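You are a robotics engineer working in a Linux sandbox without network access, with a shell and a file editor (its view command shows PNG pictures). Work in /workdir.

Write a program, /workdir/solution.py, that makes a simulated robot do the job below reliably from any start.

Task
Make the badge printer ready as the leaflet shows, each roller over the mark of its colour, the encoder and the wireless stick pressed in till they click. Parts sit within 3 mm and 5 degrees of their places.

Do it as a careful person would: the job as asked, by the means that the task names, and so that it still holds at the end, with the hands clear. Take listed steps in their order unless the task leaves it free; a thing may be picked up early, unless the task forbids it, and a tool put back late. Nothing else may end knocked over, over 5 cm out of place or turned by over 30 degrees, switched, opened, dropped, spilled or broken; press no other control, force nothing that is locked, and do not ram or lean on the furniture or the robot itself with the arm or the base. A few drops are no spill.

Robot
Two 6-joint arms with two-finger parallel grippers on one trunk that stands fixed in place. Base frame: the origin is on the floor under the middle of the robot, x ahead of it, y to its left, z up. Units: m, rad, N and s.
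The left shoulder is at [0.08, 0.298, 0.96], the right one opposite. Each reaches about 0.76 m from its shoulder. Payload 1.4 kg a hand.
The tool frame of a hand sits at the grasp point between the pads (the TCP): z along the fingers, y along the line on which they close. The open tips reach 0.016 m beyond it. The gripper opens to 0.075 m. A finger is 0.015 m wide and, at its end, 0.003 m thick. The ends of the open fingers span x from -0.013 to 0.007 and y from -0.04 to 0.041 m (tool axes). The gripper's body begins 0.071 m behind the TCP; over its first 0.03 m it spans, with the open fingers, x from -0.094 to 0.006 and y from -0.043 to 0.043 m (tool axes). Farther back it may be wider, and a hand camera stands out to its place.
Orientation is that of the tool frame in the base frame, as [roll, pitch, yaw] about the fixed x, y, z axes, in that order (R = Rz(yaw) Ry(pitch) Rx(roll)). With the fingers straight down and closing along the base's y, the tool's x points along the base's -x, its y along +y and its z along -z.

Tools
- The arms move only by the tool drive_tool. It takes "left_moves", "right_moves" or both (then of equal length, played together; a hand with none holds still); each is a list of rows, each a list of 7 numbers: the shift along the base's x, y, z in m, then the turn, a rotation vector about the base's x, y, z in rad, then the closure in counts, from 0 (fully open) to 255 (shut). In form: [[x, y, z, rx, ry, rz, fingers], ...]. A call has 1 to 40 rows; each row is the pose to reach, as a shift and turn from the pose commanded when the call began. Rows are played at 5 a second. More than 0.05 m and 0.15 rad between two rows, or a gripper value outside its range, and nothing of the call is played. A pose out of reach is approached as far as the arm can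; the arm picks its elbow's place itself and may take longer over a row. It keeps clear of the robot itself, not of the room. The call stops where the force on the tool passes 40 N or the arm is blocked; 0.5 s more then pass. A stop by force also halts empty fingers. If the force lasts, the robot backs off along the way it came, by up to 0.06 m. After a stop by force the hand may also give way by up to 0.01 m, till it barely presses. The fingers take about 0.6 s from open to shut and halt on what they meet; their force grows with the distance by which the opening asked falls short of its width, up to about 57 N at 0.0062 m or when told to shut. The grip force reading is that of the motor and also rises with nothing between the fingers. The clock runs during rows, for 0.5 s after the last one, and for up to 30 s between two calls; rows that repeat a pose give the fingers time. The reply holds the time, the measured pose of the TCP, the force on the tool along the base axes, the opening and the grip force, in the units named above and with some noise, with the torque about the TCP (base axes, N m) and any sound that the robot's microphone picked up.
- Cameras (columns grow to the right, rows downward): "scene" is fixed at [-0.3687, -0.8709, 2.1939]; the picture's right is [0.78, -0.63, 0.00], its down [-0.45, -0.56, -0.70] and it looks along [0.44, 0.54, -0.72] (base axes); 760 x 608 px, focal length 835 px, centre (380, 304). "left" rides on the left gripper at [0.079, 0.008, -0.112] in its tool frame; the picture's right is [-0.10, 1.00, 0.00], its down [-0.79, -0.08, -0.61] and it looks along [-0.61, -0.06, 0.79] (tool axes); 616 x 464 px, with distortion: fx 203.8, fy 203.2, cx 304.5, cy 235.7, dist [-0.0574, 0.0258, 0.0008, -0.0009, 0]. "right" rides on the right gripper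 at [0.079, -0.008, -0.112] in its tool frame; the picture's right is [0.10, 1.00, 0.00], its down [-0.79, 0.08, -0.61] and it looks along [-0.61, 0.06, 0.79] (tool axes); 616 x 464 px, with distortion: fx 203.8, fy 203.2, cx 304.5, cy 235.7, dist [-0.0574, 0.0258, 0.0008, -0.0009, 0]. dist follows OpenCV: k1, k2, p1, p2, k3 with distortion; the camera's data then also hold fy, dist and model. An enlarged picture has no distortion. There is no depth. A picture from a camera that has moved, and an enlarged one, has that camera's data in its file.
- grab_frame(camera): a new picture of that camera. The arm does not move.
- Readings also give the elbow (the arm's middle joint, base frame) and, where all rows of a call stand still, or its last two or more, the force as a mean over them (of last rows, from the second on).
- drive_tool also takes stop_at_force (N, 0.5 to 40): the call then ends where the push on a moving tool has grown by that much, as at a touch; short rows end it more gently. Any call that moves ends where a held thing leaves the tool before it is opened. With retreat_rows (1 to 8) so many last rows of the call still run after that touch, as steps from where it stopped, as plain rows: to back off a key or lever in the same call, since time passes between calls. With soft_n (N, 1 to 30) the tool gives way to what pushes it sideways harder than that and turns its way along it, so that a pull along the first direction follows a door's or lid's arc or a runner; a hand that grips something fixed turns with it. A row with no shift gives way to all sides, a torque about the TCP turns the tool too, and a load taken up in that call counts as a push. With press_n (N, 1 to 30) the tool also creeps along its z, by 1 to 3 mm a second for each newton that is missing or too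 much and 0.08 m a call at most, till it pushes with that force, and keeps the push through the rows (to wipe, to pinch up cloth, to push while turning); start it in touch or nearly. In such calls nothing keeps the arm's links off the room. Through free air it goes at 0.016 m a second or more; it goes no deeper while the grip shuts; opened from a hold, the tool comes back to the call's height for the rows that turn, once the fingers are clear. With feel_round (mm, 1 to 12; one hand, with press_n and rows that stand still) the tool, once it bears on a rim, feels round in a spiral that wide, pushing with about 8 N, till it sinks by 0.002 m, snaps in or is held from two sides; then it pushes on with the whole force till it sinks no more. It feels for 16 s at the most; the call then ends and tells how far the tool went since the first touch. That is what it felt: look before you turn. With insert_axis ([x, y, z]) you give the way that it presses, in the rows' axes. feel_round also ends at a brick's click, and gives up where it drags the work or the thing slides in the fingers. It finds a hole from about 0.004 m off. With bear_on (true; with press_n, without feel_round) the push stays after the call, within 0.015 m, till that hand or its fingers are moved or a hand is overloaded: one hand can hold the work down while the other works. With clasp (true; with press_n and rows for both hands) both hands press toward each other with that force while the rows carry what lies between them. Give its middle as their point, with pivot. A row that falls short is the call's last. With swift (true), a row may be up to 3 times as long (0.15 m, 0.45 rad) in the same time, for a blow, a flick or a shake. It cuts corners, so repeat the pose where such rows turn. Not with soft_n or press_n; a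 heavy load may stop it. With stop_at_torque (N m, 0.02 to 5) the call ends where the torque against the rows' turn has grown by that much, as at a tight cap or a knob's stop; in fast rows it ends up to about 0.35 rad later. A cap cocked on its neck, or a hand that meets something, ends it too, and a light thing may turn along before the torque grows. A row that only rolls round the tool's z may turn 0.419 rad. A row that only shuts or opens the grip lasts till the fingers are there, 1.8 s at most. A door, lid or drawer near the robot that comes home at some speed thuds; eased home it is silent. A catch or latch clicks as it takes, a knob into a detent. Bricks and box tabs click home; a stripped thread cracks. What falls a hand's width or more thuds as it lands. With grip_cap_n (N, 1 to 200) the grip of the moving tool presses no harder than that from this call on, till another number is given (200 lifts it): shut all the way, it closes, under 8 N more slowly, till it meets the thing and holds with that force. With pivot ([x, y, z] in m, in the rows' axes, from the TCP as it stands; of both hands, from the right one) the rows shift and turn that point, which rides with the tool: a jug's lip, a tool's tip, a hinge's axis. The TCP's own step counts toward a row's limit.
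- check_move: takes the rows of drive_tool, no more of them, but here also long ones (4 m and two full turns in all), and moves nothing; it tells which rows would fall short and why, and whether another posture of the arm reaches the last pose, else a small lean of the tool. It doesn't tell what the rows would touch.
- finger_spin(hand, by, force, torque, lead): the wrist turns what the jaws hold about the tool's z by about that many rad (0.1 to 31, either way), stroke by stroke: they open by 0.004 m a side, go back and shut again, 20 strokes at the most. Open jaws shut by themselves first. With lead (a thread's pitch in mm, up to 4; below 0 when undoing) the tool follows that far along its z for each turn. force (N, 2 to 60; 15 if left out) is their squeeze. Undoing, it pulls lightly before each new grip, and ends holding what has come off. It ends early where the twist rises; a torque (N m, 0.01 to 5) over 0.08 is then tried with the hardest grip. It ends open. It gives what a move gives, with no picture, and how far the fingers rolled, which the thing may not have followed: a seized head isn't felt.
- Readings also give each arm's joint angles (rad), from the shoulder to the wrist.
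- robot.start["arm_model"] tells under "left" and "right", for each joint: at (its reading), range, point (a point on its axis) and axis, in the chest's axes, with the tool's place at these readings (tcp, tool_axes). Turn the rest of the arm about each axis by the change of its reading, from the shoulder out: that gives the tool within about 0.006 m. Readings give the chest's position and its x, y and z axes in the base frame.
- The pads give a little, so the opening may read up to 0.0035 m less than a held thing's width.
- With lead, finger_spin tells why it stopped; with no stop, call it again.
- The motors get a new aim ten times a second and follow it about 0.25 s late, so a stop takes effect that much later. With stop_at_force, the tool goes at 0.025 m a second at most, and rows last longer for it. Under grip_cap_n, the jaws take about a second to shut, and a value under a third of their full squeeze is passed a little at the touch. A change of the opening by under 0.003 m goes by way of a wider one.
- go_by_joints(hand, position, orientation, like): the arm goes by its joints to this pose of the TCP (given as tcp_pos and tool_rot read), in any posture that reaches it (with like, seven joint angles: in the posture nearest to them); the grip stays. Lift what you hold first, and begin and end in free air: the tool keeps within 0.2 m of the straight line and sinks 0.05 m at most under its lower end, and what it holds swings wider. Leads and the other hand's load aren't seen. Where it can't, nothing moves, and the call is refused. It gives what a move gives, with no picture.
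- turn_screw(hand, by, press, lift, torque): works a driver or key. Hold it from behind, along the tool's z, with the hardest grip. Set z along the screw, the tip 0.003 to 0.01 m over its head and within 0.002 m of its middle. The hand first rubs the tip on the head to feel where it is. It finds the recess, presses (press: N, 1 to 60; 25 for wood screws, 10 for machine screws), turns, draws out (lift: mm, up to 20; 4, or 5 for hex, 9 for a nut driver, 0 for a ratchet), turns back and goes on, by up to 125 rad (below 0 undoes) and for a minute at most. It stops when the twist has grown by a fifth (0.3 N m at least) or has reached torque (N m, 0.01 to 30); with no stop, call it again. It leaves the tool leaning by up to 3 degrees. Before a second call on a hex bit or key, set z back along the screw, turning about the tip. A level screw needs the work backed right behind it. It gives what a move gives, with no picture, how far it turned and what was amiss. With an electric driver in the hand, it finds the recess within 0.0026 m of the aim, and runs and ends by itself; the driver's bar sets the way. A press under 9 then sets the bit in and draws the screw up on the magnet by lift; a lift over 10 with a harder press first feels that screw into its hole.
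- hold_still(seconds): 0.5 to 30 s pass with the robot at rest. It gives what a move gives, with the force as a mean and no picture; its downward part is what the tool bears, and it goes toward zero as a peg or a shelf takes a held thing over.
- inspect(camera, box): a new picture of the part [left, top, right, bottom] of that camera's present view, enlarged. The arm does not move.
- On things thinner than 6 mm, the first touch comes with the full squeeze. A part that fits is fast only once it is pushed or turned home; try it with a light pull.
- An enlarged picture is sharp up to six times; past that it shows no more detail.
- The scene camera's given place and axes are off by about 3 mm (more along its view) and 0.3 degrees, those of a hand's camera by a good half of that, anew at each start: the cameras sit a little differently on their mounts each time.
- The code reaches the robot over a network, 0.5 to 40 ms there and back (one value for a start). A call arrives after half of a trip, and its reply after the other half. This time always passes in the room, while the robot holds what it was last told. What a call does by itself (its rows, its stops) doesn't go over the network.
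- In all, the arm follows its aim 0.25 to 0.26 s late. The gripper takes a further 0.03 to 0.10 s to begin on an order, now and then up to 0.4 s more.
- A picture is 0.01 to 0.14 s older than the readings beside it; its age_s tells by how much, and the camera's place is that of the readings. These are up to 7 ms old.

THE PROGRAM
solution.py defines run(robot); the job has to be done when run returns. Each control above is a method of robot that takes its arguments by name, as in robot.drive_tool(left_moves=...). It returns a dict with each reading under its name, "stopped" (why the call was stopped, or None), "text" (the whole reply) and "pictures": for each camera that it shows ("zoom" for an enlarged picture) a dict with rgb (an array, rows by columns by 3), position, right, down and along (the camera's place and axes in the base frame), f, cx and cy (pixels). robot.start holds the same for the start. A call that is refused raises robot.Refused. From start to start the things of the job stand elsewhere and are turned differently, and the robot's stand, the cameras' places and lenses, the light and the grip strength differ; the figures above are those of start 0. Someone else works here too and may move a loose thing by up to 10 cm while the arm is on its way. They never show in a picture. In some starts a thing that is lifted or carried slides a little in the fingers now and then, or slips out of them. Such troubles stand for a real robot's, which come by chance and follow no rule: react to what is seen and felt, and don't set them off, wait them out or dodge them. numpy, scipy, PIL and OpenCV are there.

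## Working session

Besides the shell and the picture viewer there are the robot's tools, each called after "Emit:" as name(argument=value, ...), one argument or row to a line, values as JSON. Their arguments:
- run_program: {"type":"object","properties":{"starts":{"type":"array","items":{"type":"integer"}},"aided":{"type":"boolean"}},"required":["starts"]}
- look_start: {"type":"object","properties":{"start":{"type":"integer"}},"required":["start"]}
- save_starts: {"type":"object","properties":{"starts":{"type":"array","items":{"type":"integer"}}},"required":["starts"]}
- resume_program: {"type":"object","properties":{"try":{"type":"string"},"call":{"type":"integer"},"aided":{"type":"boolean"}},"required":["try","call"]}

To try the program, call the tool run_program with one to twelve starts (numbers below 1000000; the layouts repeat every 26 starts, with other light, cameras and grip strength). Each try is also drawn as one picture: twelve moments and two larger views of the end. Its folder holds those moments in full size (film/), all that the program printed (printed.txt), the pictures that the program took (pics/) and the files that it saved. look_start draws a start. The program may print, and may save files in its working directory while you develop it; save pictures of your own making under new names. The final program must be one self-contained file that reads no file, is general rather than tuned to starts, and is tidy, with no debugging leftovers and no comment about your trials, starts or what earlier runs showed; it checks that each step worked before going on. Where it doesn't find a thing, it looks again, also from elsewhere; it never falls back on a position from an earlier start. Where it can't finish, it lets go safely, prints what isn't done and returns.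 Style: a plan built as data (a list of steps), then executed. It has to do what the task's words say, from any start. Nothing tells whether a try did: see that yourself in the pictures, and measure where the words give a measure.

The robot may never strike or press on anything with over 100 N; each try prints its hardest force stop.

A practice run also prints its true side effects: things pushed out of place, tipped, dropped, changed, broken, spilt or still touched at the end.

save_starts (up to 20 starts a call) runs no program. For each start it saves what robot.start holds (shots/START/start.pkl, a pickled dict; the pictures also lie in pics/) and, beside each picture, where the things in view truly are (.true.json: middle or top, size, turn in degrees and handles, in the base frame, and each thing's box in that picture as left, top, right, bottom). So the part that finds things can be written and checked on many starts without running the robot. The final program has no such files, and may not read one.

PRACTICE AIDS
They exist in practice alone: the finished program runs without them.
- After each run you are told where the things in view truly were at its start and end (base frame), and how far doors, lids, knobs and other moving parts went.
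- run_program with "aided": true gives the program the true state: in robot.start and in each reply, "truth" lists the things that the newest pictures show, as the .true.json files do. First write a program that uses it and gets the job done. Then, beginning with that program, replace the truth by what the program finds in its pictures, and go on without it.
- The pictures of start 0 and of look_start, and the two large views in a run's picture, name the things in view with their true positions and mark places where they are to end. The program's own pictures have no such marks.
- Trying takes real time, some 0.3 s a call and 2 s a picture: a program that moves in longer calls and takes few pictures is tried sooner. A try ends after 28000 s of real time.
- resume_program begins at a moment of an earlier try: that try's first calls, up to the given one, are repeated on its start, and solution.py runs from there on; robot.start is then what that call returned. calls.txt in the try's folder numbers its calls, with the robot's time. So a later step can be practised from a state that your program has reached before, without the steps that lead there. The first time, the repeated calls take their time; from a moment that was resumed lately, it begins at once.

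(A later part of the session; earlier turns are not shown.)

```bash
cd /workdir; cmp solution.py dev/final_v2.py && echo same; wc -l solution.py; cat dev/src/g_find.py
```

```text
same
2369 solution.py


# ---------------------------------------------------------------- finding things

CELL = 1.5 * MM
# Circles just inside, on and just outside the encoder's ring, for some places that its middle may have.
RINGS = np.array([[(x, y, 20) + radius * spin(2, np.arange(24) * np.pi / 12)[:, :3, 0] for radius in (3.4, 5.4, 7.4)]
                  for x, y in product(np.linspace(-3, 3, 13), repeat=2)]) * MM


def rectangles(view, height, half, paints, covered, near=None, count=3):
    """The likeliest poses of a painted level rectangle at some height, outside some shapes, perhaps near a place."""
    colours = cv2.GaussianBlur(view.soft, (0, 0), 0.9)
    tints = tint(colours) - view.grey
    like = np.max([likeness(tints, PAINT_NAMES.index(paint), 0.55) for paint in paints], 0).astype(np.float32)
    for shape, pose in covered:
        pixels, depth = view.project(carry(pose, shape.corners))
        if np.sum(depth > 0.03) > 2:
            cv2.fillConvexPoly(like, cv2.convexHull(pixels[depth > 0.03].astype(np.int32)), 0)
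    like[[0, -1]] = like[:, [0, -1]] = 0
    layers = np.dstack([np.log(colours + 6), like])
    eye, along = view.pose[:3, 3], view.rays(view.size[None] / 2)[0]
    middle, cells = (eye + along * (eye[2] - height) / max(-along[2], 0.6), 440) if near is None else (near, 190)
    lens = np.array([[view.f, 0, view.centre[0]], [0, view.f, view.centre[1]], [0, 0, 1]])
    grid = np.array([[CELL, 0, -CELL * cells / 2], [0, CELL, -CELL * cells / 2], [0, 0, 0], [0, 0, 1]])
    sides = np.round(np.array(half) / CELL).astype(int)
    slack, found = 3 + 2 * (sides.max() > 22), []
    for yaw in np.linspace(0, np.pi / 2, 9 + sides.max() // 5, endpoint=False):
        plane = flat(*middle[:2], height, yaw) @ grid
        top = cv2.warpPerspective(layers, lens @ (inv(view.pose) @ plane)[:3], (cells, cells),
                                  flags=cv2.INTER_LINEAR | cv2.WARP_INVERSE_MAP, borderMode=cv2.BORDER_REPLICATE)
        across, down = (cv2.transform(cv2.Sobel(top, -1, *order) ** 2, np.array([[1.0, 1, 1, 0]]))
                        for order in ((1, 0), (0, 1)))
        upright = cv2.dilate(across / (across + 8 * down + 0.12), np.ones((1, slack)))
        level = cv2.dilate(down / (down + 8 * across + 0.12), np.ones((slack, 1)))
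        for quarter, (a, b) in enumerate((sides, sides[::-1])):
            walls, floors = cv2.blur(upright, (1, 2 * b - 1)) + 0.1, cv2.blur(level, (2 * a - 1, 1)) + 0.1
            score = np.roll(walls, a, 1) * np.roll(walls, -a, 1) * np.roll(floors, b, 0) * np.roll(floors, -b, 0)
            score = np.sqrt(score) * cv2.blur(top[..., 3], (2 * a - 1, 2 * b - 1)) ** 2
            for _ in range(count):
                _, best, _, (u, v) = cv2.minMaxLoc(score)
                cv2.circle(score, (u, v), int(min(a, b)), 0, -1)
                found.append((best, flat(*(plane @ (u, v, 1))[:3], yaw + quarter * np.pi / 2)))
    chosen = []
    for score, pose in sorted(found, key=lambda option: -option[0]):
        steps = [offset(other, pose) for _, other in chosen]
        if score > 0.08 and all(norm(step[:2]) > min(half) or abs(np.sin(step[5])) > 0.5 for step in steps):
            chosen.append((score, pose))
            if len(chosen) == count:
                break
    return chosen


def guesses(view, shape, faces, floor, covered, near):
    """Poses at which a shape may rest at some height in a view, each with its promise from 0 to 1."""
    lopsided = any(norm(centre[:2]) > MM for centre, *_ in faces)
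    for centre, half, paints, stance in faces:
        bottom = carry(stance, shape.corners)[:, 2].min()
        for score, pose in rectangles(view, floor - bottom + centre[2], half, paints, covered, near):
            for flip in (np.eye(4), HALF_TURN)[:1 + lopsided]:
                yield min(score / 0.55, 1) ** 0.4, pose @ flip @ frame(-centre) @ stance


def ring_sign(view, pose, others):
    """How much a view speaks for or against the ring being on top of the encoder at a pose; nil where it is hidden."""
    points = carry(pose, RINGS)
    rays = points[len(points) // 2, 1] - view.pose[:3, 3]
    bare = cast(others, view.pose[:3, 3], unit(rays))[0] > norm(rays, axis=1)
    shown = bare & view.holds(view.project(rays + view.pose[:3, 3])[0], 3)
    if unit(rays).mean(0) @ pose[:3, 2] > -0.3 or np.mean(shown) < 0.75:
        return 0
    inner, ring, outer = view.sample(view.project(points)[0]).sum(-1).swapaxes(0, 1)
    return 3 if np.median(1 - ring / (np.minimum(inner, outer) + 1), 1).max() > 0.08 else -1


def limits(across, along, height, tilt, yaw):
    return np.array([across * MM, along * MM, height * MM, tilt * DEG, tilt * DEG, yaw * DEG])


def half_turns(seat, pose):
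    return HALF_TURN if np.trace((inv(seat) @ pose)[:2, :2]) < 0 else np.eye(4)


def level_doubt(mm, degrees, pose=np.eye(4)):
    """The doubt about something that stands on the table, in the axes of its pose."""
    axes = adjoint(frame(rotation=pose[:3, :3]))
    return axes.T @ np.diag(limits(mm, mm, 0.3, 0.1, degrees) ** 2) @ axes


def clash(thing, pose, other):
    """Whether a thing at some pose would be where another is."""
    relative = inv(other.pose) @ pose
    return any(first.bulk.gap(carry(step, second.core)).min() < -0.004
               for first, second, step in ((other, thing, relative), (thing, other, inv(relative))))


SURPRISE, VAGUE = spread(3.5, 0.6), 12 * MM
# What a part may rest on near where it fell: the height, the doubt that this adds, and the odds.
FLOORS = [(TABLE, 0, 1.0), (TABLE + 0.01, spread(8, 12), 0.8), (TABLE + (DECK + 5) * MM, spread(8, 12), 0.8)]
# The things that are easiest to tell come first, and are then kept out of the search for the others.
SEARCH_ORDER = ["roller rest", "ribbon cassette", "hood", "stick stand", "card weight", "encoder", "feed roller",
                "cleaning roller", "wireless stick", "hopper lid", "hopper", "card stack", "catcher"]
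# Rounds of looking: for the left and the right hand x, y, z, then the angles of hand_rotation in degrees.
# The first two cover the table, the third shows what lies behind the printer.
LOOKOUTS = [
    [(0.49, 0.42, 1.05, 0, 35), (0.49, -0.14, 1.05, 0, 35)],
    [(0.36, 0.42, 1.02, 0, 14), (0.36, -0.14, 1.02, 0, 14)],
    [(0.6, 0.32, 0.99, 0, 28, 90), (0.59, -0.18, 0.99, 0, 30, -90)],
    [(0.52, 0.22, 1.0, -10, 26), (0.48, -0.36, 1.0, -10, 26)],
    [(0.47, 0.56, 1.0, 15, 26), (0.47, -0.02, 1.0, 15, 26)],
    [(0.36, 0.26, 0.98, 0, 14), (0.34, -0.34, 0.98, 0, 14)],
    [(0.33, 0.56, 0.98, 15, 14), (0.33, 0.0, 0.98, 15, 14)],
]
WHOLE, HALVES = [108, 10, 508, 310], ([50, 30, 350, 255], [266, 30, 566, 255])


class Bench:
    """The arms, the things on the table, and all that has to do with seeing them."""

    def __init__(self, robot):
        self.belief = Belief()
        self.arms = [Arm(robot, name, self.belief) for name in SIDES]
        self.printer, self.leaflet = make_printer(), make_leaflet()
        self.parts = {part.name: part for part in make_parts(self.printer)}
        self.holders = make_holders(self.parts)
        self.stock = [self.printer, self.leaflet, *self.holders, *self.parts.values()]
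        self.fitted, self.ground = self.printer.load, np.zeros((0, 2))

    def things(self, but=None):
        return [thing for thing in self.stock if thing.pose is not None and thing is not but]

    def scene(self, *but):
        return [(thing.shape, thing.pose) for thing in self.things() if thing not in but]

    def scene_for(self, part):
        """The other things as they will stand when it is a part's turn."""
        poses = {thing: thing.pose for thing in self.things()}
        for earlier in takewhile(lambda other: other is not part, self.parts.values()):
            poses[earlier] = poses[earlier.base] @ earlier.place
        return [(thing.shape, pose) for thing, pose in poses.items() if thing is not part]

    def blocks(self, but=None):
        return [(thing.shape if thing is self.leaflet else thing.block, thing.pose) for thing in self.things(but)]

    def holder_of(self, part):
        return next((holder for holder in self.holders if part in holder.load), None)

    def loose(self):
        """The things that stand on the table by themselves, in the order of the search."""
        return sorted((thing for thing in self.stock[2:] if thing not in self.fitted and not self.holder_of(thing)),
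                      key=lambda thing: SEARCH_ORDER.index(thing.name))

    def put(self, thing, pose, doubt, carrier=None):
        thing.pose = pose
        self.belief.renew(thing, doubt)
        if carrier:
            self.belief.tie(thing, carrier)

    def forget(self, thing):
        for each in (thing, *thing.load):
            each.pose, each.merit = None, 0.0

    def observe(self, arm, view, thing, widely=True):
        """Takes in what a picture from an arm's present pose tells about a thing; gives the merit of that."""
        view.pose = arm.tool @ arm.mount
        shape, others = thing.loaded()[0], self.scene(thing, *thing.load) + arm.body()
        doubt = self.belief.doubt(arm, thing.pose, thing)
        vague = np.diag(doubt)[:3].max() > VAGUE ** 2
        fit = (align_widely if vague else align)([view], shape, thing.pose, doubt, others)
        if vague and fit.merit < FAIR:
            return 0.0
        if widely and 0 < fit.quality < 0.55:
            to_thing = adjoint(inv(thing.pose) @ arm.tool)
            wider = align([view], shape, thing.pose, doubt + to_thing @ SURPRISE @ to_thing.T, others)
            if wider.quality > max(fit.quality + 0.1, 0.35) and wider.count > 6:
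                self.belief.fade(arm, 1.0, np.pad(SURPRISE, (0, 6)))
                fit = wider
        if fit.quality < 0.3 or fit.count < 6:
            return 0.0
        self.belief.learn(arm, thing, fit)
        return fit.merit

    def in_sight(self, arm, thing):
        """Whether the other things and the hand leave half of a thing open to an arm's camera."""
        eye = (arm.tool @ arm.mount)[:3, 3]
        rays = carry(thing.pose, thing.core) - eye
        return np.mean(cast(self.scene(thing, *thing.load) + arm.body(), eye, unit(rays))[0] > norm(rays, axis=1)) > 0.5

    def propped(self, thing, pose):
        """Whether a thing at some pose would be close to another that may bear it."""
        return any(other.bulk.gap(carry(inv(other.pose) @ pose, thing.outline)).min() < 0.008
                   for other in self.things(thing))

    def sightings(self, arm, view, thing):
        """The places in a view where a thing may be, each as merit, guess, its doubt, fit and the things in the way."""
        view.pose = arm.tool @ arm.mount
        shape, faces = thing.loaded()
        sure = [(other.shape, other.pose) for other in self.things(thing)
                if (self.holder_of(other) or other).merit >= SURE and other not in thing.load]
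        areas = [(*FLOORS[0], sure, None)]
        areas += [(*floor, [], thing.fell_at) for floor in FLOORS if thing.fell_at is not None]
        for floor, looseness, odds, covered, near in areas:
            for promise, guess in guesses(view, shape, faces, floor, covered + arm.body()[:1], near):
                ray, rough = unit(carry(inv(guess), view.pose[:3, 3])), np.zeros((6, 6))
                rough[:3, :3] = (np.eye(3) - np.outer(ray, ray)) / (4 * MM) ** 2
                rough[3:, 3:] = np.outer(guess[2, :3], guess[2, :3]) / (4 * DEG) ** 2
                unseen = level_doubt(40, 30, guess) + looseness
                doubt = inv(inv(self.belief.doubt(arm, guess) + unseen) + rough)
                fit = align([view], shape, guess, doubt, sure + arm.body())
                rivals = [other for other in [self.printer] + (self.loose() if floor == TABLE else [])
                          if other is not thing and other.pose is not None and clash(thing, fit.pose, other)]
                if floor == TABLE or self.propped(thing, fit.pose):
                    yield odds * promise * fit.merit / thing.crispness, guess, unseen, fit, rivals

    def search(self, views, thing, least):
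        """Takes the best sighting of a thing, if that is better than the last and than any other at its place."""
        options = [(*sighting, arm, view) for arm, view in views for sighting in self.sightings(arm, view, thing)]
        options.sort(key=lambda option: -option[0] * thing.credit(option[3].pose))
        for merit, guess, unseen, fit, rivals, arm, view in options:
            credit = thing.credit(fit.pose)
            to_beat = max([thing.merit] + [other.merit + (other is self.printer) for other in rivals])
            if merit > least and credit * merit > to_beat:
                for other in rivals:
                    self.forget(other)
                self.put(thing, guess, unseen)
                self.belief.learn(arm, thing, fit)
                for part, place in thing.load.items():
                    self.put(part, thing.pose @ place, level_doubt(1, 1), thing)
                further = [self.observe(*other, thing) for other in views if other[1] is not view]
                thing.merit = credit * max([merit] + further)
                return

    def search_leaflet(self, views):
        """Tries the leaflet at places behind the printer."""
        for arm, view in views:
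            view.pose = arm.tool @ arm.mount
        others = self.scene(self.leaflet) + [piece for arm in self.arms for piece in arm.body()]
        fit = max((align([view for _, view in views], self.leaflet.shape, self.printer.pose @ flat(x, y, 0, yaw * DEG),
                         level_doubt(20, 4) + spread(1, 0.3), others)
                   for x, y, yaw in product((0.19, 0.24, 0.29), (-0.1, -0.05, 0, 0.05, 0.1), (-7, 7))),
                  key=lambda fit: fit.quality * fit.count)
        merit = fit.quality * fit.count / (fit.count + 15)
        if merit > self.leaflet.merit:
            self.put(self.leaflet, fit.pose, level_doubt(1, 0.1), self.printer)
            self.leaflet.merit = merit

    def study(self, views):
        """Looks in pictures from the arms' present poses for what is known, and then for all that is not sure."""
        for thing in [self.printer] + self.loose():
            if thing.pose is not None:
                thing.merit = max(thing.merit, *[thing.credit(thing.pose) * self.observe(arm, view, thing)
                                                 for arm, view in views])
        if self.printer.merit < SURE:
            self.search(views, self.printer, FAIR)
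        if self.printer.pose is None:
            return
        self.printer.merit = 1.0
        if self.leaflet.merit < FAIR:
            self.search_leaflet(views)
        for least in (SURE, DOUBTFUL):
            for thing in self.loose():
                if thing.merit < SURE:
                    self.search(views, thing, least)
        for holder in self.holders:
            for part in holder.berths:
                if part in self.loose() and part.pose is not None and holder.pose is not None:
                    self.settle_in(part, holder)

    def settle_in(self, part, holder):
        """Counts a part that has dropped back into its holder as held by that again."""
        pose = holder.pose @ holder.berths[part]
        pose = pose @ half_turns(pose, part.pose)
        if part.misses < 2 and np.all(np.abs(offset(pose, part.pose)) < limits(7, 10, 7, 8, 8)):
            holder.load[part] = holder.berths[part]
            self.put(part, pose, level_doubt(1, 1), holder)

    def look_round(self, lookouts):
        goals = {arm: frame(row[:3], hand_rotation(*np.radians(row[3:]))) for arm, row in zip(self.arms, lookouts)}
        for arm in sorted(self.arms, key=lambda arm: arm.side * (arm.tool[1, 3] - goals[arm][1, 3])):
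            if arm.grey is None:
                arm.go_to(goals[arm])
                arm.grey = arm.picture(WHOLE).grey
                arm.find_fingers()
                arm.set_fingers(0)
            else:
                arm.opening = 0
                arm.travel(goals[arm], self.blocks())
        self.study([(arm, arm.picture(half)) for arm in self.arms for half in HALVES])

    def survey(self):
        """Looks from one place after another until all that is needed has been found."""
        for thing in self.loose():
            thing.merit = min(thing.merit, FAIR)
        for count, lookouts in enumerate(LOOKOUTS + LOOKOUTS[:2]):
            self.look_round(lookouts)
            needed = [self.printer] + [thing for thing in self.loose() if thing.load or thing not in self.holders]
            if count and all(thing.merit >= FAIR for thing in needed):
                break
        missing = [thing.name for thing in needed if thing.pose is None]
        if missing:
            raise Stuck("not found: " + ", ".join(missing))
        corners = [carry(thing.pose, thing.block.corners)[:, :2] for thing in self.things()]
        self.ground = np.concatenate([self.ground] + corners)
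```

```bash
cd /workdir/dev; cat t151.py; cat mk.sh; ls
```

```text
from lib import *
D='/workdir/runs/057_start151/pics/'
fs=sorted(glob.glob(D+'*_zoom.png'))
def P(n): return loadpic(D+'%03d_zoom.png'%n)
class Dummy: start=pickle.load(open('/workdir/shots/0/start.pkl','rb'))
job=Job(Dummy)
mounts={a:a.mount.copy() for a in job.arms}
def goto(arm,p,gap=0.0):
    T=camera_pose(p)@inv(mounts[arm])
    arm.take_in({arm.name+'_tcp_pos':T[:3,3],arm.name+'_tool_rot':to_angles(T),arm.name+'_finger_gap':gap,'text':'',arm.name+'_joint angles':[]},True)
def rnd(ns):
    vs=[]
    for arm,pair in zip(job.arms,(ns[:2],ns[2:])):
        goto(arm,P(pair[0]))
        vs+=[(arm,View(P(n),arm.tool@arm.mount,arm.grey)) for n in pair]
    return vs
ns=[int(f[-12:-9]) for f in fs]
for k in (0,2):
    p=P(ns[k]); arm=job.arms[int(p['position'][1]<0.15)]
    goto(arm,p,.075); arm.grey=View(p).grey
    arm.picture_of=lambda *a,arm=arm,k=k: View(P(ns[k+1]),arm.tool@arm.mount,arm.grey)
    arm.find_fingers(); del arm.picture_of
def show(): print(' '.join('%s%.2f'%(t.name.split()[-1][:4],t.merit) for t in job.stock if t.merit))
if not os.path.exists('t151.pkl'):
    for k in (4,8): job.study(rnd(ns[k:k+4])); show()
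    ground=np.concatenate([carry(t.pose,t.block.corners)[:,:2] for t in job.things()])
    pickle.dump(dict(cov=job.belief.covariance,slots={m.name:s for m,s in job.belief.slots.items()},ground=ground,
      arms={a.name:{k:getattr(a,k) for k in 'motors grey mount errors'.split()} for a in job.arms},
      things={t.name:dict(pose=t.pose,merit=t.merit,load={p.name:v for p,v in t.load.items()}) for t in job.stock}),open('t151.pkl','wb'))
restore(job,pickle.load(open('t151.pkl','rb')))
for name in list(job.parts)[:6]:
    p=job.parts[name]
    for h in job.holders: h.load.pop(p,None)
    job.put(p,p.seat(),level_doubt(.4,.4),p.base); job.fitted[p]=p.place
card=job.parts['card stack']; print('was',card.pose[:3,3]*1000)
card.pose=shifted(card.pose,UP*.03+np.array([.02,.02,0])); card.fall(); card.handled=True; job.forget(card)
_s=Bench.sightings
def sightings(self,arm,view,thing):
    for s in _s(self,arm,view,thing):
        if thing is card and s[0]>.3: print('   ',arm.name,'m%.2f q%.2f n%d'%(s[0],s[3].quality,s[3].count),np.round(carry(s[3].pose,card.shape.middle)*1000),'up',np.round(s[3].pose[2,:3],1),[r.name for r in s[4]])
        yield s
Bench.sightings=sightings
if __name__=='__main__':
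  for r in ([236,237,238,239],[243,244,245,246],[256,257,258,259],[263,264,265,266]):
    job.forget(card); print(r); job.study(rnd(r)); show(); print(card.pose is not None and carry(card.pose,card.shape.middle)*1000)
#!/bin/bash
# usage: mk.sh extra.py...
cd /workdir/dev
python - "$@" <<'P'
import sys,glob,json
s=''.join(open(f).read() for f in sorted(glob.glob('src/*.py')))
for f in sys.argv[1:]:
    if f=='aided.py':
        L={int(k):{n:[*e['centre'][:2],e['yaw']] for n,e in v.items()} for k,v in json.load(open('layouts.json')).items()}
        L[4].update({'badge printer':[.58,.13,-90],'stick stand':L[4]['wireless stick']}); L[8]['badge printer']=[.53,.18,-90]
        s+='\nLAY='+repr(L)+'\n'
    s+='\n'+open(f).read()
open('../solution.py','w').write(s); compile(s,'s','exec')
P
aided.py
boardchk.py
bundle.py
col.py
devlog.py
e1.py
e2.py
e3.py
e4.py
e5.py
ed.py
exp1.py
exp10.py
exp11.py
exp12.py
exp2.py
exp3.py
exp4.py
exp5.py
exp6.py
exp7.py
exp8.py
exp9.py
fake.py
final_v1.py
final_v2.py
fitbody.py
fitbody2.py
fitstand.py
fr.py
h_job_old.py
hovq.py
kin0.py
kin1.py
lay.py
layouts.json
layouts_bak.json
leaflets.json
lib.py
m1.png
m2.png
miss.py
mk.sh
mkres.sh
models_p.py
models_q.py
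mont.py
o1.txt
o2.txt
ov.png
ov.py
ov0.png
ov1.png
ov105.png
ov108.png
ov12.png
ov16.png
ov4.png
ov8.png
ov_012_start2.png
ov_015_start0.png
ov_015_start5.png
ov_015_start9.png
p1.py
p2.py
p3.py
p4.py
probe_body.py
rv.py
rv2.py
sc.png
sh11.png
sh15.png
sh19.png
sh7.png
sh8.png
sim.py
slips.py
src
src_bak1
src_bak10
src_bak11
src_bak12
src_bak13
src_bak14
src_bak15
src_bak2
src_bak3
src_bak4
src_bak5
src_bak6
src_bak7
src_bak8
src_bak9
strokeq.py
t1.py
t10.py
t105.py
t108.py
t11.py
t112.py
t12.py
t13.py
t14.py
t15.py
t151.pkl
t151.py
t16.py
t17.py
t18.py
t19.py
t2.pkl
t2.py
t20.py
t21.py
t22.pkl
t22.py
t23.py
t24.py
t25.py
t26.py
t27.py
t28.py
t29.py
t3.pkl
t3.py
t30.py
t31.py
t32.py
t33.py
t34.py
t35.py
t36.py
t37.py
t38.py
t39.py
t4.py
t40.py
t41.py
t42.py
t43.py
t44.py
t45.py
t46.py
t47.py
t48.py
t49.py
t5.py
t50.py
t51.py
t52.py
t53.py
t54.py
t55.py
t56.py
t57.py
t58.py
t59.py
t6.py
t60.py
t61.py
t62.py
t63.py
t64.py
t65.py
t66.py
t67.py
t68.py
t7.py
t70.py
t71.pkl
t71.py
t72.py
t73.py
t74.py
t75.py
t76.py
t77.py
t78.py
t79.py
t8.py
t80.py
t81.py
t82.py
t83.py
t84.py
t85.py
t86.py
t9.py
top.py
tri.py
wrap.py
```

```bash
cd /workdir/dev; cat src/h_job.py
```

```text
# ---------------------------------------------------------------- doing the job

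def grip_doubt(along, across, pitch, other):
    """The doubt about a part between the pads, in the tool's axes."""
    return np.diag(np.r_[np.array([along, across, along]) * MM, np.array([other, pitch, other]) * DEG] ** 2)


JUST_GRIPPED, FIRM, SLID = grip_doubt(1.5, 0.8, 2, 1.2), grip_doubt(0.3, 0.2, 0.5, 0.3), grip_doubt(4, 0.8, 7, 1.2)
ASKEW = grip_doubt(7, 1.5, 12, 5)
HOVER, NUDGE, ENTRIES, TURNS = 0.006, 5.0, 12, 20
SPOTS = np.array(list(product(np.linspace(-4, 4, 21) * MM, repeat=2)))
IN_PLACE = limits(3.5, 3.5, np.inf, np.inf, 3.5)


def caught(misses, catch):
    """The chance that guides catch a part that seems to miss them by some shifts."""
    return 1 / (1 + np.sum((misses / catch) ** 4, -1))


def overlap(part, tool):
    """How far a tool has to rise for its fingertips to be well above a part."""
    return carry(part.pose, part.shape.corners)[:, 2].max() + 0.008 - carry(tool, fingers(0).corners)[:, 2].min()


def edge_on(hold):
    """Whether the pads meet a part's top and bottom, so that it shows well only against the bare table."""
    return abs(hold[1, 2]) > 0.9


def off_seat(part, seat, pose):
    """Whether a pose is beside a part's seat or raised off it. A fit that sinks into the seat has mistaken an edge."""
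    rises = (carry(pose, part.block.corners) - carry(seat, part.block.corners))[:, 2]
    raised = rises.max() > max(0.004, part.drops[0] / 2) and rises.min() > -0.002
    return raised or np.any(np.abs(offset(seat, pose)) > IN_PLACE)


class Job(Bench):
    """Takes the parts to their seats, and makes up for what goes wrong on the way."""

    # -- looking

    def fit_held(self, arm, view, hold, doubt, method):
        to_part, view.pose = adjoint(inv(hold) @ frame(PAD)), arm.tool @ arm.mount
        return method([view], arm.held.shape, arm.tool @ hold, to_part @ doubt @ to_part.T,
                      self.scene(arm.held) + arm.body())

    def find_hold(self, arm, holds):
        """Finds out how a part has come to lie in the fingers, where that may be far from each of some ways."""
        view = arm.picture_of(np.concatenate([carry(arm.tool @ hold, arm.held.block.corners) for hold in holds]), 30)
        fit = max((self.fit_held(arm, view, hold, ASKEW, align_widely) for hold in holds), key=lambda fit: fit.merit)
        if fit.merit > 0.27:
            arm.hold = inv(arm.tool) @ fit.pose
            arm.correct(0)

    def observe_held(self, arm, view):
        """Measures how a part lies in the fingers; it counts as slid only if that fits clearly better."""
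        fits = [self.fit_held(arm, view, arm.hold, doubt, align) for doubt in (arm.hold_doubt, SLID, ASKEW)]
        fit = fits[np.argmax([fit.quality - odds for fit, odds in zip(fits, (0, 0.08, 0.16))])]
        if fit.quality > 0.27:
            arm.hold, arm.hold_doubt = inv(arm.tool) @ fit.pose, FIRM
            arm.correct(0)
        return fit.quality > 0.27

    def look_at_held(self, arm):
        """Makes sure that a part is still in the hand; where it is too thin to be felt, by sight."""
        seen = self.observe_held(arm, arm.picture_of(carry(arm.held.pose, arm.held.block.corners), 25))
        if arm.gap < 0.5 * arm.grip or (not seen and arm.grip < 4 * MM):
            raise Lost("it slipped out of the fingers")

    def look_at(self, arm, part):
        """Measures where a part is, at first together with its holder; gives the merit of that."""
        thing = self.holder_of(part) or part
        size = np.sqrt(np.diag(self.belief.doubt(arm, thing.pose, thing))[:3].max())
        corners = np.r_[carry(part.pose, part.block.corners), carry(thing.pose, thing.block.corners)]
        view = arm.picture_of(corners, 14 + 3000 * size)
        merit = self.observe(arm, view, thing)
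        if merit and thing is not part:
            self.observe(arm, view, part, widely=False)
        if merit and part.handled and part.ring_signs is not None:
            self.look_at_ring(arm, view, part)
        return merit

    def look_at_ring(self, arm, view, part):
        """Tells by its ring whether a part has rolled over, which its outline hardly shows."""
        poses = part.pose @ frame(part.shape.middle) @ spin(0, np.arange(4) * np.pi / 2) @ frame(-part.shape.middle)
        view.pose = arm.tool @ arm.mount
        signs = [ring_sign(view, pose, self.scene(part) + arm.body()) for pose in poses]
        part.ring_signs = 0.7 * np.minimum(part.ring_signs, 0) + signs
        rolls = np.argmax(part.ring_signs + (0.3, 0.1, 0, 0.1))
        if rolls:
            pose = shifted(poses[rolls], UP * (part.bottom(part.pose) - part.bottom(poses[rolls])))
            self.put(part, pose, level_doubt(3, 3, pose))
            self.observe(arm, view, part)
            part.fall()
            part.ring_signs = np.roll(part.ring_signs, -rolls)
            raise Trouble("it has rolled over")

    def look_for(self, arm, part, least):
        """Makes sure that a part is where it was, unless that is hidden; if poorly seen, it is sought close by."""
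        merit, thing, before = self.look_at(arm, part), self.holder_of(part) or part, part.pose
        if merit < least and self.in_sight(arm, thing) and not thing.confirmed():
            view = arm.picture(WHOLE)
            wider = self.observe(arm, view, thing)
            thing.merit = wider + 0.1
            if thing.fell_at is not None or thing.pose[2, 3] < TABLE + 0.02:
                self.search([(arm, view)], thing, FAIR)
            change = offset(before, part.pose @ half_turns(before, part.pose))
            if norm(change[:3]) > 0.015 or norm(change[3:]) > 0.15:
                raise Trouble("it has been moved")
            if not merit and wider < DOUBTFUL:
                raise Lost("it is not where it was")
            part.pose = before @ nudge(change)

    def look_after(self, arm, part, poses):
        """Finds a part near one of some poses on the table."""
        view = arm.picture_of(carry_each(poses, part.block.corners).reshape(-1, 3), 40)
        others = self.scene(part) + arm.body()
        doubts = [self.belief.doubt(arm, pose) + level_doubt(13, 12, pose) for pose in poses]
        fit = max((align_widely([view], part.shape, pose, doubt, others) for pose, doubt in zip(poses, doubts)),
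                  key=lambda fit: fit.merit)
        level = fit.pose @ inv(part.stance())
        pose = flat(*level[:2, 3], TABLE, heading(level)) @ part.stance()
        self.put(part, pose, level_doubt(5, 5, pose))
        if self.observe(arm, view, part) < DOUBTFUL:
            raise Lost("it is not where it was left")

    def look_at_seat(self, arm, part):
        around = part.block.corners + np.sign(part.block.corners - part.block.middle) * (0.03, 0.03, 0)
        view = arm.picture_of(np.r_[carry(part.seat(), around), carry(part.pose, part.block.corners)], 6)
        if arm.held and not edge_on(arm.hold):
            self.observe_held(arm, view)
        self.observe(arm, view, self.printer)
        if part.base is not self.printer:
            self.observe(arm, view, part.base, widely=False)
        return view

    def is_seated(self, arm, part):
        """Looks at a part that has been let go at its seat; where it is hidden or seems amiss, also from higher up."""
        flip, amiss = half_turns(part.seat(), part.pose), 0
        for rise in (0.04, 0.025, 0.025):
            arm.glide(shifted(arm.tool, UP * rise))
            self.put(part, part.seat() @ flip, level_doubt(0.4, 0.4), part.base)
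            view = self.look_at_seat(arm, part)
            doubt, others = self.belief.doubt(arm, part.pose, part), self.scene(part) + arm.body()
            near, far = (align([view], part.shape, part.pose, doubt + more, others) for more in (0, spread(5, 6)))
            clearly = far.merit > max(1.3 * near.merit, 0.3)
            if off_seat(part, part.seat() @ flip, far.pose) and clearly and not part.click:
                amiss += 1
                if amiss == 2:
                    self.put(part, far.pose, spread(1, 1), part.base)
                    return False
            elif max(near.merit, far.merit) > 0.25:
                self.observe(arm, view, part, widely=False)
                return True
        return True

    # -- handling

    def hover(self, arm, part, tool, opening):
        """Goes to well above a pose of the tool in a part's axes, with the other arm out of the way."""
        for other in self.arms:
            if other is not arm:
                other.fold(self.blocks())
        arm.opening = opening
        arm.travel(shifted(part.pose @ tool, UP * (overlap(part, part.pose @ tool) + 0.035)), self.blocks())

    def approach(self, arm, part, tool):
        """Comes down, by sight, to a pose of the tool in a part's axes."""
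        clear, pads, fine = overlap(part, part.pose @ tool), frame(PAD), np.diag(1 / limits(2, 1.2, 1.5, 2, 2))
        self.look_for(arm, part, SURE)
        arm.glide(shifted(part.pose @ tool, UP * clear))
        self.look_for(arm, part, DOUBTFUL)
        arm.settle(shifted(part.pose @ tool, UP * clear) @ pads, pads, fine / 2)
        if norm(offset(arm.tool, shifted(part.pose @ tool, UP * clear))[:3]) > 0.013:
            raise Trouble("something is in the hand's way")
        part.handled = True
        arm.glide(part.pose @ tool)
        arm.settle(part.pose @ tool @ pads, pads, fine)

    def shove(self, part, shove, arm, tool):
        self.hover(arm, part, frame(shove.start) @ tool, 0)
        self.observe(arm, arm.picture(WHOLE), self.printer)
        self.approach(arm, part, frame(shove.start) @ tool)
        start, way = part.pose, part.pose[:3, :3] @ shove.way
        load = 0.0 if shove.depth else DRAG
        part.shoves += 1
        with suppress(Trouble):
            if load:
                arm.drag(start @ tool, -0.5 * load * UP)
            arm.drag(shifted(start @ tool, way), FRICTION * (part.weight + load) * unit(way) - load * UP)
            arm.glide(shifted(arm.tool, start[:3, :3] @ shove.start))
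        arm.travel(shifted(arm.tool, UP * 0.06), self.blocks(part))
        self.look_after(arm, part, start @ shove.poses[::3])
        part.skids += not shove.depth and (part.pose - start)[:3, 3] @ way < 0.4 * way @ way

    def pick(self, part, move):
        arm = move.arm
        self.hover(arm, part, move.met, move.gap)
        self.approach(arm, part, move.met)
        arm.set_fingers(0)
        if not move.held_width - 0.005 < arm.gap < move.met_width + 0.003:
            part.misses += 1
            raise Lost("the fingers missed it")
        arm.held, arm.grip = part, arm.gap
        arm.hold = arm.first_hold = inv(move.held)
        arm.hold_doubt = JUST_GRIPPED
        for holder in self.holders:
            holder.load.pop(part, None)
        arm.glide(shifted(arm.tool, UP * LIFT))
        if move.met_width > move.held_width:
            self.find_hold(arm, [inv(move.held), inv(move.met)])

    def line_up(self, arm, part, gate):
        """Brings a part, by sight, to where a turn of the shoulder alone takes it down through a pose."""
        across = 0.4 * part.catch
        yaw = np.clip(across / norm(part.shape.high[:2]), 0.4 * DEG, 1 * DEG)
        sizes = np.r_[across, across, 3 * MM, 1.7 * DEG, 1.7 * DEG, yaw]
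        for left in range(4, -1, -1):
            self.look_at_seat(arm, part)
            dip = arm.motions(arm.hold)[:, 1]
            shear = np.eye(6) - np.outer(dip / dip[2] * (1, 1, 0, 1, 1, 1), np.eye(6)[2])
            goal, measure = gate() @ nudge(dip / dip[2] * HOVER), shear / sizes[:, None]
            if not left or norm(measure @ offset(part.pose, goal)) < 1.3:
                return dip
            arm.settle(goal, arm.hold, measure, 3)

    def lower(self, arm, part, goal, beyond):
        """Lowers a part in short steps until it is down or goes no further; tells the height that is left."""
        urge, height = np.zeros(6), part.pose[2, 3] - goal[2, 3]
        while height > 0.0015:
            way, step = goal[:2, 3] - part.pose[:2, 3], min(height + beyond, 0.009)
            short = arm.follow(arm.line(arm.tool, shifted(arm.tool, np.r_[way, -step])), 0.004, urge=urge)
            before, height = height, part.pose[2, 3] - goal[2, 3]
            if before - height < 0.0012:
                break
            urge += 0.5 * short
        return height

    def press(self, arm, force):
        arm.follow(arm.line(arm.tool, shifted(arm.tool, -UP * 0.002)), 0.008, -UP * force)

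    def push_home(self, arm, part, goal, beyond):
        """Takes a part down to a pose, with a push where it catches or has to click; tells whether it got there."""
        if part.click:
            for force in (part.click, 1.4 * part.click):
                self.press(arm, force)
                if "snap" in arm.heard or part.pose[2, 3] - goal[2, 3] > part.guide - 0.002:
                    break
            return "snap" in arm.heard
        height = self.lower(arm, part, goal, beyond)
        while height > 0.0025:
            self.press(arm, NUDGE)
            before, height = height, self.lower(arm, part, goal, beyond)
            if before - height < 0.002:
                break
        self.look_at_seat(arm, part)
        return part.pose[2, 3] - goal[2, 3] < min(0.003, part.guide / 2)

    def insert(self, arm, part, station):
        """Tries to enter a part into its guides, each time where they are then likeliest to be."""
        attitude = frame(rotation=(inv(part.seat()) @ station.pose)[:3, :3])
        drop = station.drop * (not part.click)
        top = part.guide + abs(attitude[2, 0]) * part.shape.high[0]
        level, spot, odds = top, np.zeros(2), np.exp(-norm(SPOTS, axis=1) / 0.0007)

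        def goal(height):
            return part.seat() @ frame((*spot, height)) @ attitude

        arm.heard = ""
        arm.travel(goal(level + 0.025) @ inv(arm.hold), self.blocks(part))
        self.look_at_seat(arm, part)
        for _ in range(ENTRIES):
            arm.glide(goal(level + HOVER) @ inv(arm.hold))
            dip = self.line_up(arm, part, lambda: goal(level))
            depth = part.pose[2, 3] - goal(level - 0.004)[2, 3]
            arm.follow(np.array([arm.joints, arm.joints - np.eye(6)[1] * depth / dip[2]]), 0.004)
            tried = carry(inv(part.seat()), part.pose[:3, 3])[:2]
            if self.push_home(arm, part, goal(drop), 0.002 * (drop == 0)):
                return
            height = part.pose[2, 3] - part.seat()[2, 3]
            level = top if height > part.guide - 0.008 else height
            odds *= 1 - 0.6 * caught(SPOTS - tried, part.catch)
            spot = SPOTS[np.argmax(caught(SPOTS[:, None] - SPOTS, part.catch) @ odds)]
            arm.glide(shifted(arm.tool, UP * (level + HOVER + 0.004 - height)))
        part.bad_holds.append(arm.hold)
        raise Trouble("it does not go in")

    def release(self, arm, station):
        arm.held = None
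        arm.set_fingers(station.gaps[0])
        if station.under[0]:
            arm.glide(arm.tool @ frame((0, 0, -0.022)))

    def seat(self, arm, part, station):
        self.insert(arm, part, station)
        self.release(arm, station)
        if not self.is_seated(arm, part):
            raise Trouble("it does not sit right")
        self.fitted[part] = part.place

    def set_down(self, arm, part, station):
        def resting(height):
            pose = station.tools[0] @ arm.hold
            return shifted(pose, UP * (TABLE + height - part.bottom(pose)))

        arm.travel(resting(0.025) @ inv(arm.hold), self.blocks(part))
        self.observe(arm, arm.picture(WHOLE), self.printer)
        self.look_at_held(arm)
        arm.glide(resting(0.008) @ inv(arm.hold))
        self.lower(arm, part, resting(0), 0.003)
        self.release(arm, station)
        self.put(part, station.pose, level_doubt(4, 4, station.pose))
        arm.glide(shifted(arm.tool, UP * max(overlap(part, arm.tool) + 0.005, 0.04)))
        if not self.look_at(arm, part):
            raise Lost("it did not stay where it was put")

    def deliver(self, arm, wanted, to_seat):
        """Leaves a part at its seat, if asked to and the way it is held allows that, or else near a wanted pose."""
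        part = arm.held
        self.look_at_held(arm)
        station = plan_release(arm, self.things(), self.ground, wanted, to_seat)
        if station is None:
            raise Stuck("there is no place to put it")
        if to_seat and station.drop is None:
            part.bad_holds.append(arm.hold)
        (self.set_down if station.drop is None else self.seat)(arm, part, station)

    def put_aside(self, arm):
        self.deliver(arm, roomy_spot(arm, self.things(), self.ground), False)

    def expose(self, part):
        """Shoves a part that could not be taken when its turn comes, until that is easy; tells whether that is over."""
        later, bound = self.scene_for(part), min(EASY + 0.5 + part.shoves / 2, HARD) if part.shoves else HARD
        for lean, demands in zip(DRAG_LEANS, ((bound, SAFE_BEND), (HARD, 0))):
            if any(can_take(part, part.pose, Grasps.of(part, arms), self.arms, later, *demands)
                   for arms in ((), self.arms)):
                return True
            choice = plan_shove(part, self.arms, self.things(), self.ground, later, lean)
            if choice:
                self.shove(part, *choice)
                return False
        return True

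    def advance(self, part):
        """Does the next thing that brings a part nearer to its seat; tells whether it is there."""
        if self.expose(part):
            move = plan_move(part, self.arms, self.things(), self.ground)
            if move is None:
                part.refusals += 1
                raise (Lost if part.refusals < 3 else Stuck)("no grasp reaches it")
            self.pick(part, move)
            self.deliver(move.arm, move.target.pose, move.target.drop is not None)
        return part in self.fitted

    def persist(self, part, action):
        """Repeats an action on a part until it is done, and puts things right in between."""
        for arm in self.arms:
            arm.setbacks = []
        for _ in range(TURNS):
            holding = [arm for arm in self.arms if arm.held]
            try:
                if holding:
                    self.put_aside(holding[0])
                elif part.pose is None:
                    self.survey()
                elif action(part):
                    return
            except Trouble as trouble:
                print(f"{part.name}: {trouble}")
                for arm in self.arms:
                    arm.setbacks.append(arm.tool)
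                    if isinstance(trouble, Lost) or not arm.held:
                        with suppress(Trouble):
                            self.back_off(arm, part)
                if isinstance(trouble, Lost):
                    self.lose(part)
        raise Stuck("too many attempts have failed")

    def back_off(self, arm, part):
        """Frees an arm's fingers and, where they are down at a part, takes them straight up and clear of it."""
        arm.held = None
        if arm.opening == 0 and arm.gap > 1 * MM:
            arm.set_fingers(min(arm.gap + 0.01, FULL_GAP))
        if part.pose is not None and part.block.gap(carry(inv(part.pose) @ arm.tool, [PAD]))[0] < 0.015:
            arm.glide(shifted(arm.tool, UP * (max(overlap(part, arm.tool), 0) + 0.025)))

    def lose(self, part):
        """Gives up the place of a part; at first its holder's too, which may have been moved."""
        holder = self.holder_of(part)
        if holder and part.misses > 1:
            del holder.load[part]
        if part.handled and not self.holder_of(part):
            part.fall()
        thing = self.holder_of(part) or part
        thing.absences.append(thing.pose[:3, 3])
        self.forget(thing)

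    # -- the steps of the plan

    def gather(self):
        for part in self.parts.values():
            self.persist(part, self.expose)

    def fit(self, name):
        self.persist(self.parts[name], self.advance)

    def withdraw(self):
        """Lets go of what is still held, on the table, and takes both hands away."""
        for arm in self.arms:
            for _ in range(3):
                with suppress(Exception):
                    if arm.held:
                        self.put_aside(arm)
            with suppress(Trouble):
                arm.fold(self.blocks())


PLAN = [
    ("find the printer and its parts", Job.survey),
    ("bring within reach what the finished printer would shut off", Job.gather),
    ("lay the red feed roller over the red mark", Job.fit, "feed roller"),
    ("lay the blue cleaning roller over the blue mark", Job.fit, "cleaning roller"),
    ("press the encoder in till it clicks", Job.fit, "encoder"),
    ("put the ribbon cassette in", Job.fit, "ribbon cassette"),
    ("put the hood on", Job.fit, "hood"),
    ("stand the hopper in its place", Job.fit, "hopper"),
    ("put the blank cards into the hopper", Job.fit, "card stack"),
    ("lay the weight on the cards", Job.fit, "card weight"),
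    ("put the lid on the hopper", Job.fit, "hopper lid"),
    ("stand the catcher in its place", Job.fit, "catcher"),
    ("press the wireless stick in till it clicks", Job.fit, "wireless stick"),
]


def run(robot):
    job = Job(robot)
    for done, (_, action, *arguments) in enumerate(PLAN):
        try:
            action(job, *arguments)
        except Exception as reason:
            print(f"Stopped: {reason}. Not done: " + "; ".join(words for words, *_ in PLAN[done:]))
            break
    else:
        print("The printer is ready.")
    job.withdraw()
```

```bash
cd /workdir/dev; grep -n "class Thing" -A95 src/d_things.py; grep -n "SURE\b\|FAIR\b\|DOUBTFUL" src/[a-f]*.py; tail -20 /workdir/runs/057_start151/printed.txt; cat t112.py | tail -30
```

```text
86:class Thing:
87-    """Something in the room, the parts that it holds and, once it has been seen, its pose and that sighting's merit."""
88-
89-    def __init__(self, name, solids, faces, load=(), bulk=None):
90-        self.name, self.shape, self.faces = name, Shape(solids), faces
91-        self.block = Shape([box(*zip(self.shape.low / MM, self.shape.high / MM), "table")])
92-        self.outline, self.bulk = self.block.edges[:, :3], bulk or self.block
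93-        about = self.bulk.edges[:, :3] - self.bulk.middle
94-        self.core = self.bulk.middle + np.r_[about * (1, 1, 0.4), about * 0.4]
95-        # The flanks of a round thing fade into its shadow, so that fewer of its edges show.
96-        self.crispness = 0.7 if solids[0].smooth else 1.0
97-        self.load = {part: frame(np.array(place) * MM) for part, place in load}
98-        self.berths, self.pose, self.merit, self.fell_at, self.absences = dict(self.load), None, 0.0, None, []
99-
100-    def loaded(self):
101-        """The shape and the faces of the thing together with what it holds."""
102-        places = {part: place if part.pose is None else inv(self.pose) @ part.pose for part, place in self.load.items()}
103-        solids = [solid.moved(place) for part, place in places.items() for solid in part.shape.solids]
104-        faces = [(carry(place, centre), *rest) for part, place in places.items() for centre, *rest in part.faces]
105-        return Shape(self.shape.solids + solids) if solids else self.shape, self.faces + faces
106-
107-    def credit(self, pose):
108-        """The weight of a sighting at a pose, which is less where the thing has been missed before."""
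109-        return 0.75 ** sum(norm(place - pose[:3, 3]) < 0.015 for place in self.absences)
110-
111-    def confirmed(self):
112-        """Whether the thing has been seen well at the very place where it was missed."""
113-        credit = self.credit(self.pose)
114-        return credit < 1 and self.merit >= SURE * credit
115-
116-    def correct(self, step):
117-        if self.pose is not None:
118-            self.pose = self.pose @ nudge(step)
119-
120-
121-class Part(Thing):
122-    """A thing to be fitted to another, and its weight (N).
123-
124-    It meets its guides at some height over its seat, which catch it from some distance,
125-    it may be let go at some heights and leaning outward by some degrees, it may take some force to click,
126-    it may be stood on end or tumble, and a ring may tell its top from its sides."""
127-
128-    def __init__(self, name, solids, top, weight, base, place, guide, catch, grips,
129-                 drops=(0, 3), leans=(0,), click=0, stances=(LEVEL,), tumbles=False, ringed=False):
130-        super().__init__(name, solids, [top])
131-        self.weight, self.base, self.place = weight, base, frame(np.array(place) * MM)
132-        self.guide, self.catch, self.drops = guide * MM, catch * MM, np.array(drops) * MM
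133-        self.leans, self.stances = spin(1, -np.radians(leans)), list(stances)
134-        self.holds, self.click, self.tumbles = grips, click, tumbles
135-        self.misses = self.shoves = self.skids = self.refusals = 0
136-        self.handled, self.bad_holds = False, []
137-        self.ring_signs = np.zeros(4) if ringed else None
138-
139-    def seat(self):
140-        return self.base.pose @ self.place
141-
142-    def bottom(self, pose):
143-        return carry(pose, self.shape.corners)[:, 2].min()
144-
145-    def stance(self):
146-        """The part's pose in level axes that have their origin under its middle."""
147-        rotation = max((LEVEL, *ON_END, *ON_SIDE, UPSIDE_DOWN), key=lambda side: side[2, :3] @ self.pose[2, :3])
148-        stance = rotation @ frame(-self.shape.middle)
149-        return shifted(stance, -UP * self.bottom(stance))
150-
151-    def fall(self):
152-        """From now on the part may lie on other things or, unless it is flat or round, on its side."""
153-        if self.fell_at is None and self.tumbles:
154-            sides = [ON_END[0], ON_SIDE[0]]
155-            self.faces = self.faces + [flank(self.shape, self.faces[0][2], stance) for stance in sides]
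156-            sides += [] if self.ring_signs is None else [ON_END[1], UPSIDE_DOWN]
157-            self.stances += [side for side in sides if not any(side is stance for stance in self.stances)]
158-        self.fell_at = self.pose[:3, 3]
159-
160-
161-def make_parts(printer):
162-    knob, wall = dict(slews=(10, 20, 30, 40), banks=(10,)), dict(cost=0.5, slews=(10, 20, 30), banks=(10, 20, 30))
163-    hopper = Part("hopper", hopper_solids(), face(30, 46.4, 52, "slate"), 0.8, printer, (0, HOPPER_Y, DECK), 9, 2.2,
164-                  holds(0, 60, (0,), (31, -31), (38,), cost=0.3)
165-                  + holds(1, 2, (0, 15, -15), (45.4, -45.4), (40,), cost=0.5)
166-                  + holds(1, 31.1, (27, -27), (30.85, -30.85), (40,), cost=1.5, slews=(10, 20)), tumbles=True)
167-    return [
168-        Part("feed roller", roller_solids(11, "red"), face(28, 11, 0, "red"),
169-             0.3, printer, (0, ROLLER_Y, DECK + 13), 13, 2.4,
170-             holds(1, 22, (0, 8, -8), (0,), (2, 3.5)) + holds(0, 56, (0,), (0, 4, -4), (10, 11.5), cost=1.5)),
171-        Part("cleaning roller", roller_solids(8, "blue"), face(28, 8, 0, "blue"),
172-             0.2, printer, (0, -ROLLER_Y, DECK + 13), 13, 2.4,
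173-             holds(1, 16, (0, 8, -8), (0,), (1.5, 3)) + holds(0, 56, (0,), (0, 4, -4), (9.5, 11), cost=1.5)),
174-        Part("encoder", [box(15, 9, (0, 20), "yellow")], face(15, 9, 20, "yellow"), 0.1, printer, (0, 0, DECK), 7, 1.3,
175-             holds(1, 18, (0,), (0,), (17, 19), **knob) + holds(0, 30, (0,), (0,), (17, 19), **knob)
176-             + holds(1, 18, (0,), (0,), (10, 4), cost=1.5) + holds(0, 30, (0,), (0,), (10, 4), cost=1.5)
177-             + holds(2, 20, (2, -2), (0,), (10,), cost=1.5),
178-             click=10, tumbles=True, ringed=True),
179-        Part("ribbon cassette", cassette_solids(), face(29, 65, 28, "purple", "yellow", "cyan"),
180-             0.8, printer, (0, 0, DECK + 27), 11, 2.2,
181-             holds(0, 58, (0,), (0, 20, -20, 38, -38), (17,))
src/c_vision.py:152:DOUBTFUL, FAIR, SURE = 0.33, 0.45, 0.55
src/d_things.py:114:        return credit < 1 and self.merit >= SURE * credit
card stack: it slipped out of the fingers
card stack: it is not where it was
card stack: no grasp reaches it
card stack: no grasp reaches it
Stopped: no grasp reaches it. Not done: put the blank cards into the hopper; lay the weight on the cards; put the lid on the hopper; stand the catcher in its place; press the wireless stick in till it clicks
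from rv import *
job,L=snap('046_start112',137); part=job.parts['feed roller']; print(part.fell_at,part.pose[:3,3],part.merit)
rest=job.holders[0]; L=load('046_start112')
for R in L['rounds'][5:12]:
  for vv in R['views']:
    arm=[a for a in job.arms if a.name==vv['arm']][0]; arm.tool=vv['tool']; arm.gap=0
    for t in job.stock:
        if t.name in R['poses']: t.pose=R['poses'][t.name]
    v=View(loadpic(L['pics'][vv['n']-1]),vv['cam'],vv['grey']); part.pose=None
    home=rest.pose@frame((0,-.024,.017))
    if not v.holds(v.project(home[None,:3,3])[0],20).all(): continue
    out=[(round(m,2),round(fit.quality,2),int(fit.count),(offset(home,fit.pose@half_turns(home,fit.pose))*[1000,1000,1000,57,57,57]).round().astype(int).tolist()) for m,g,u,fit,r in job.sightings(arm,v,part)]
    f=align([v],part.shape,home,spread(2,2),job.scene(part)+arm.body())
    print(vv['n'],'home q%.2f n%d'%(f.quality,f.count),sorted(out)[::-1][:3], [round(s,2) for s,p in rectangles(v,.757,np.array([.028,.011]),('red',),[],part.fell_at)])
```

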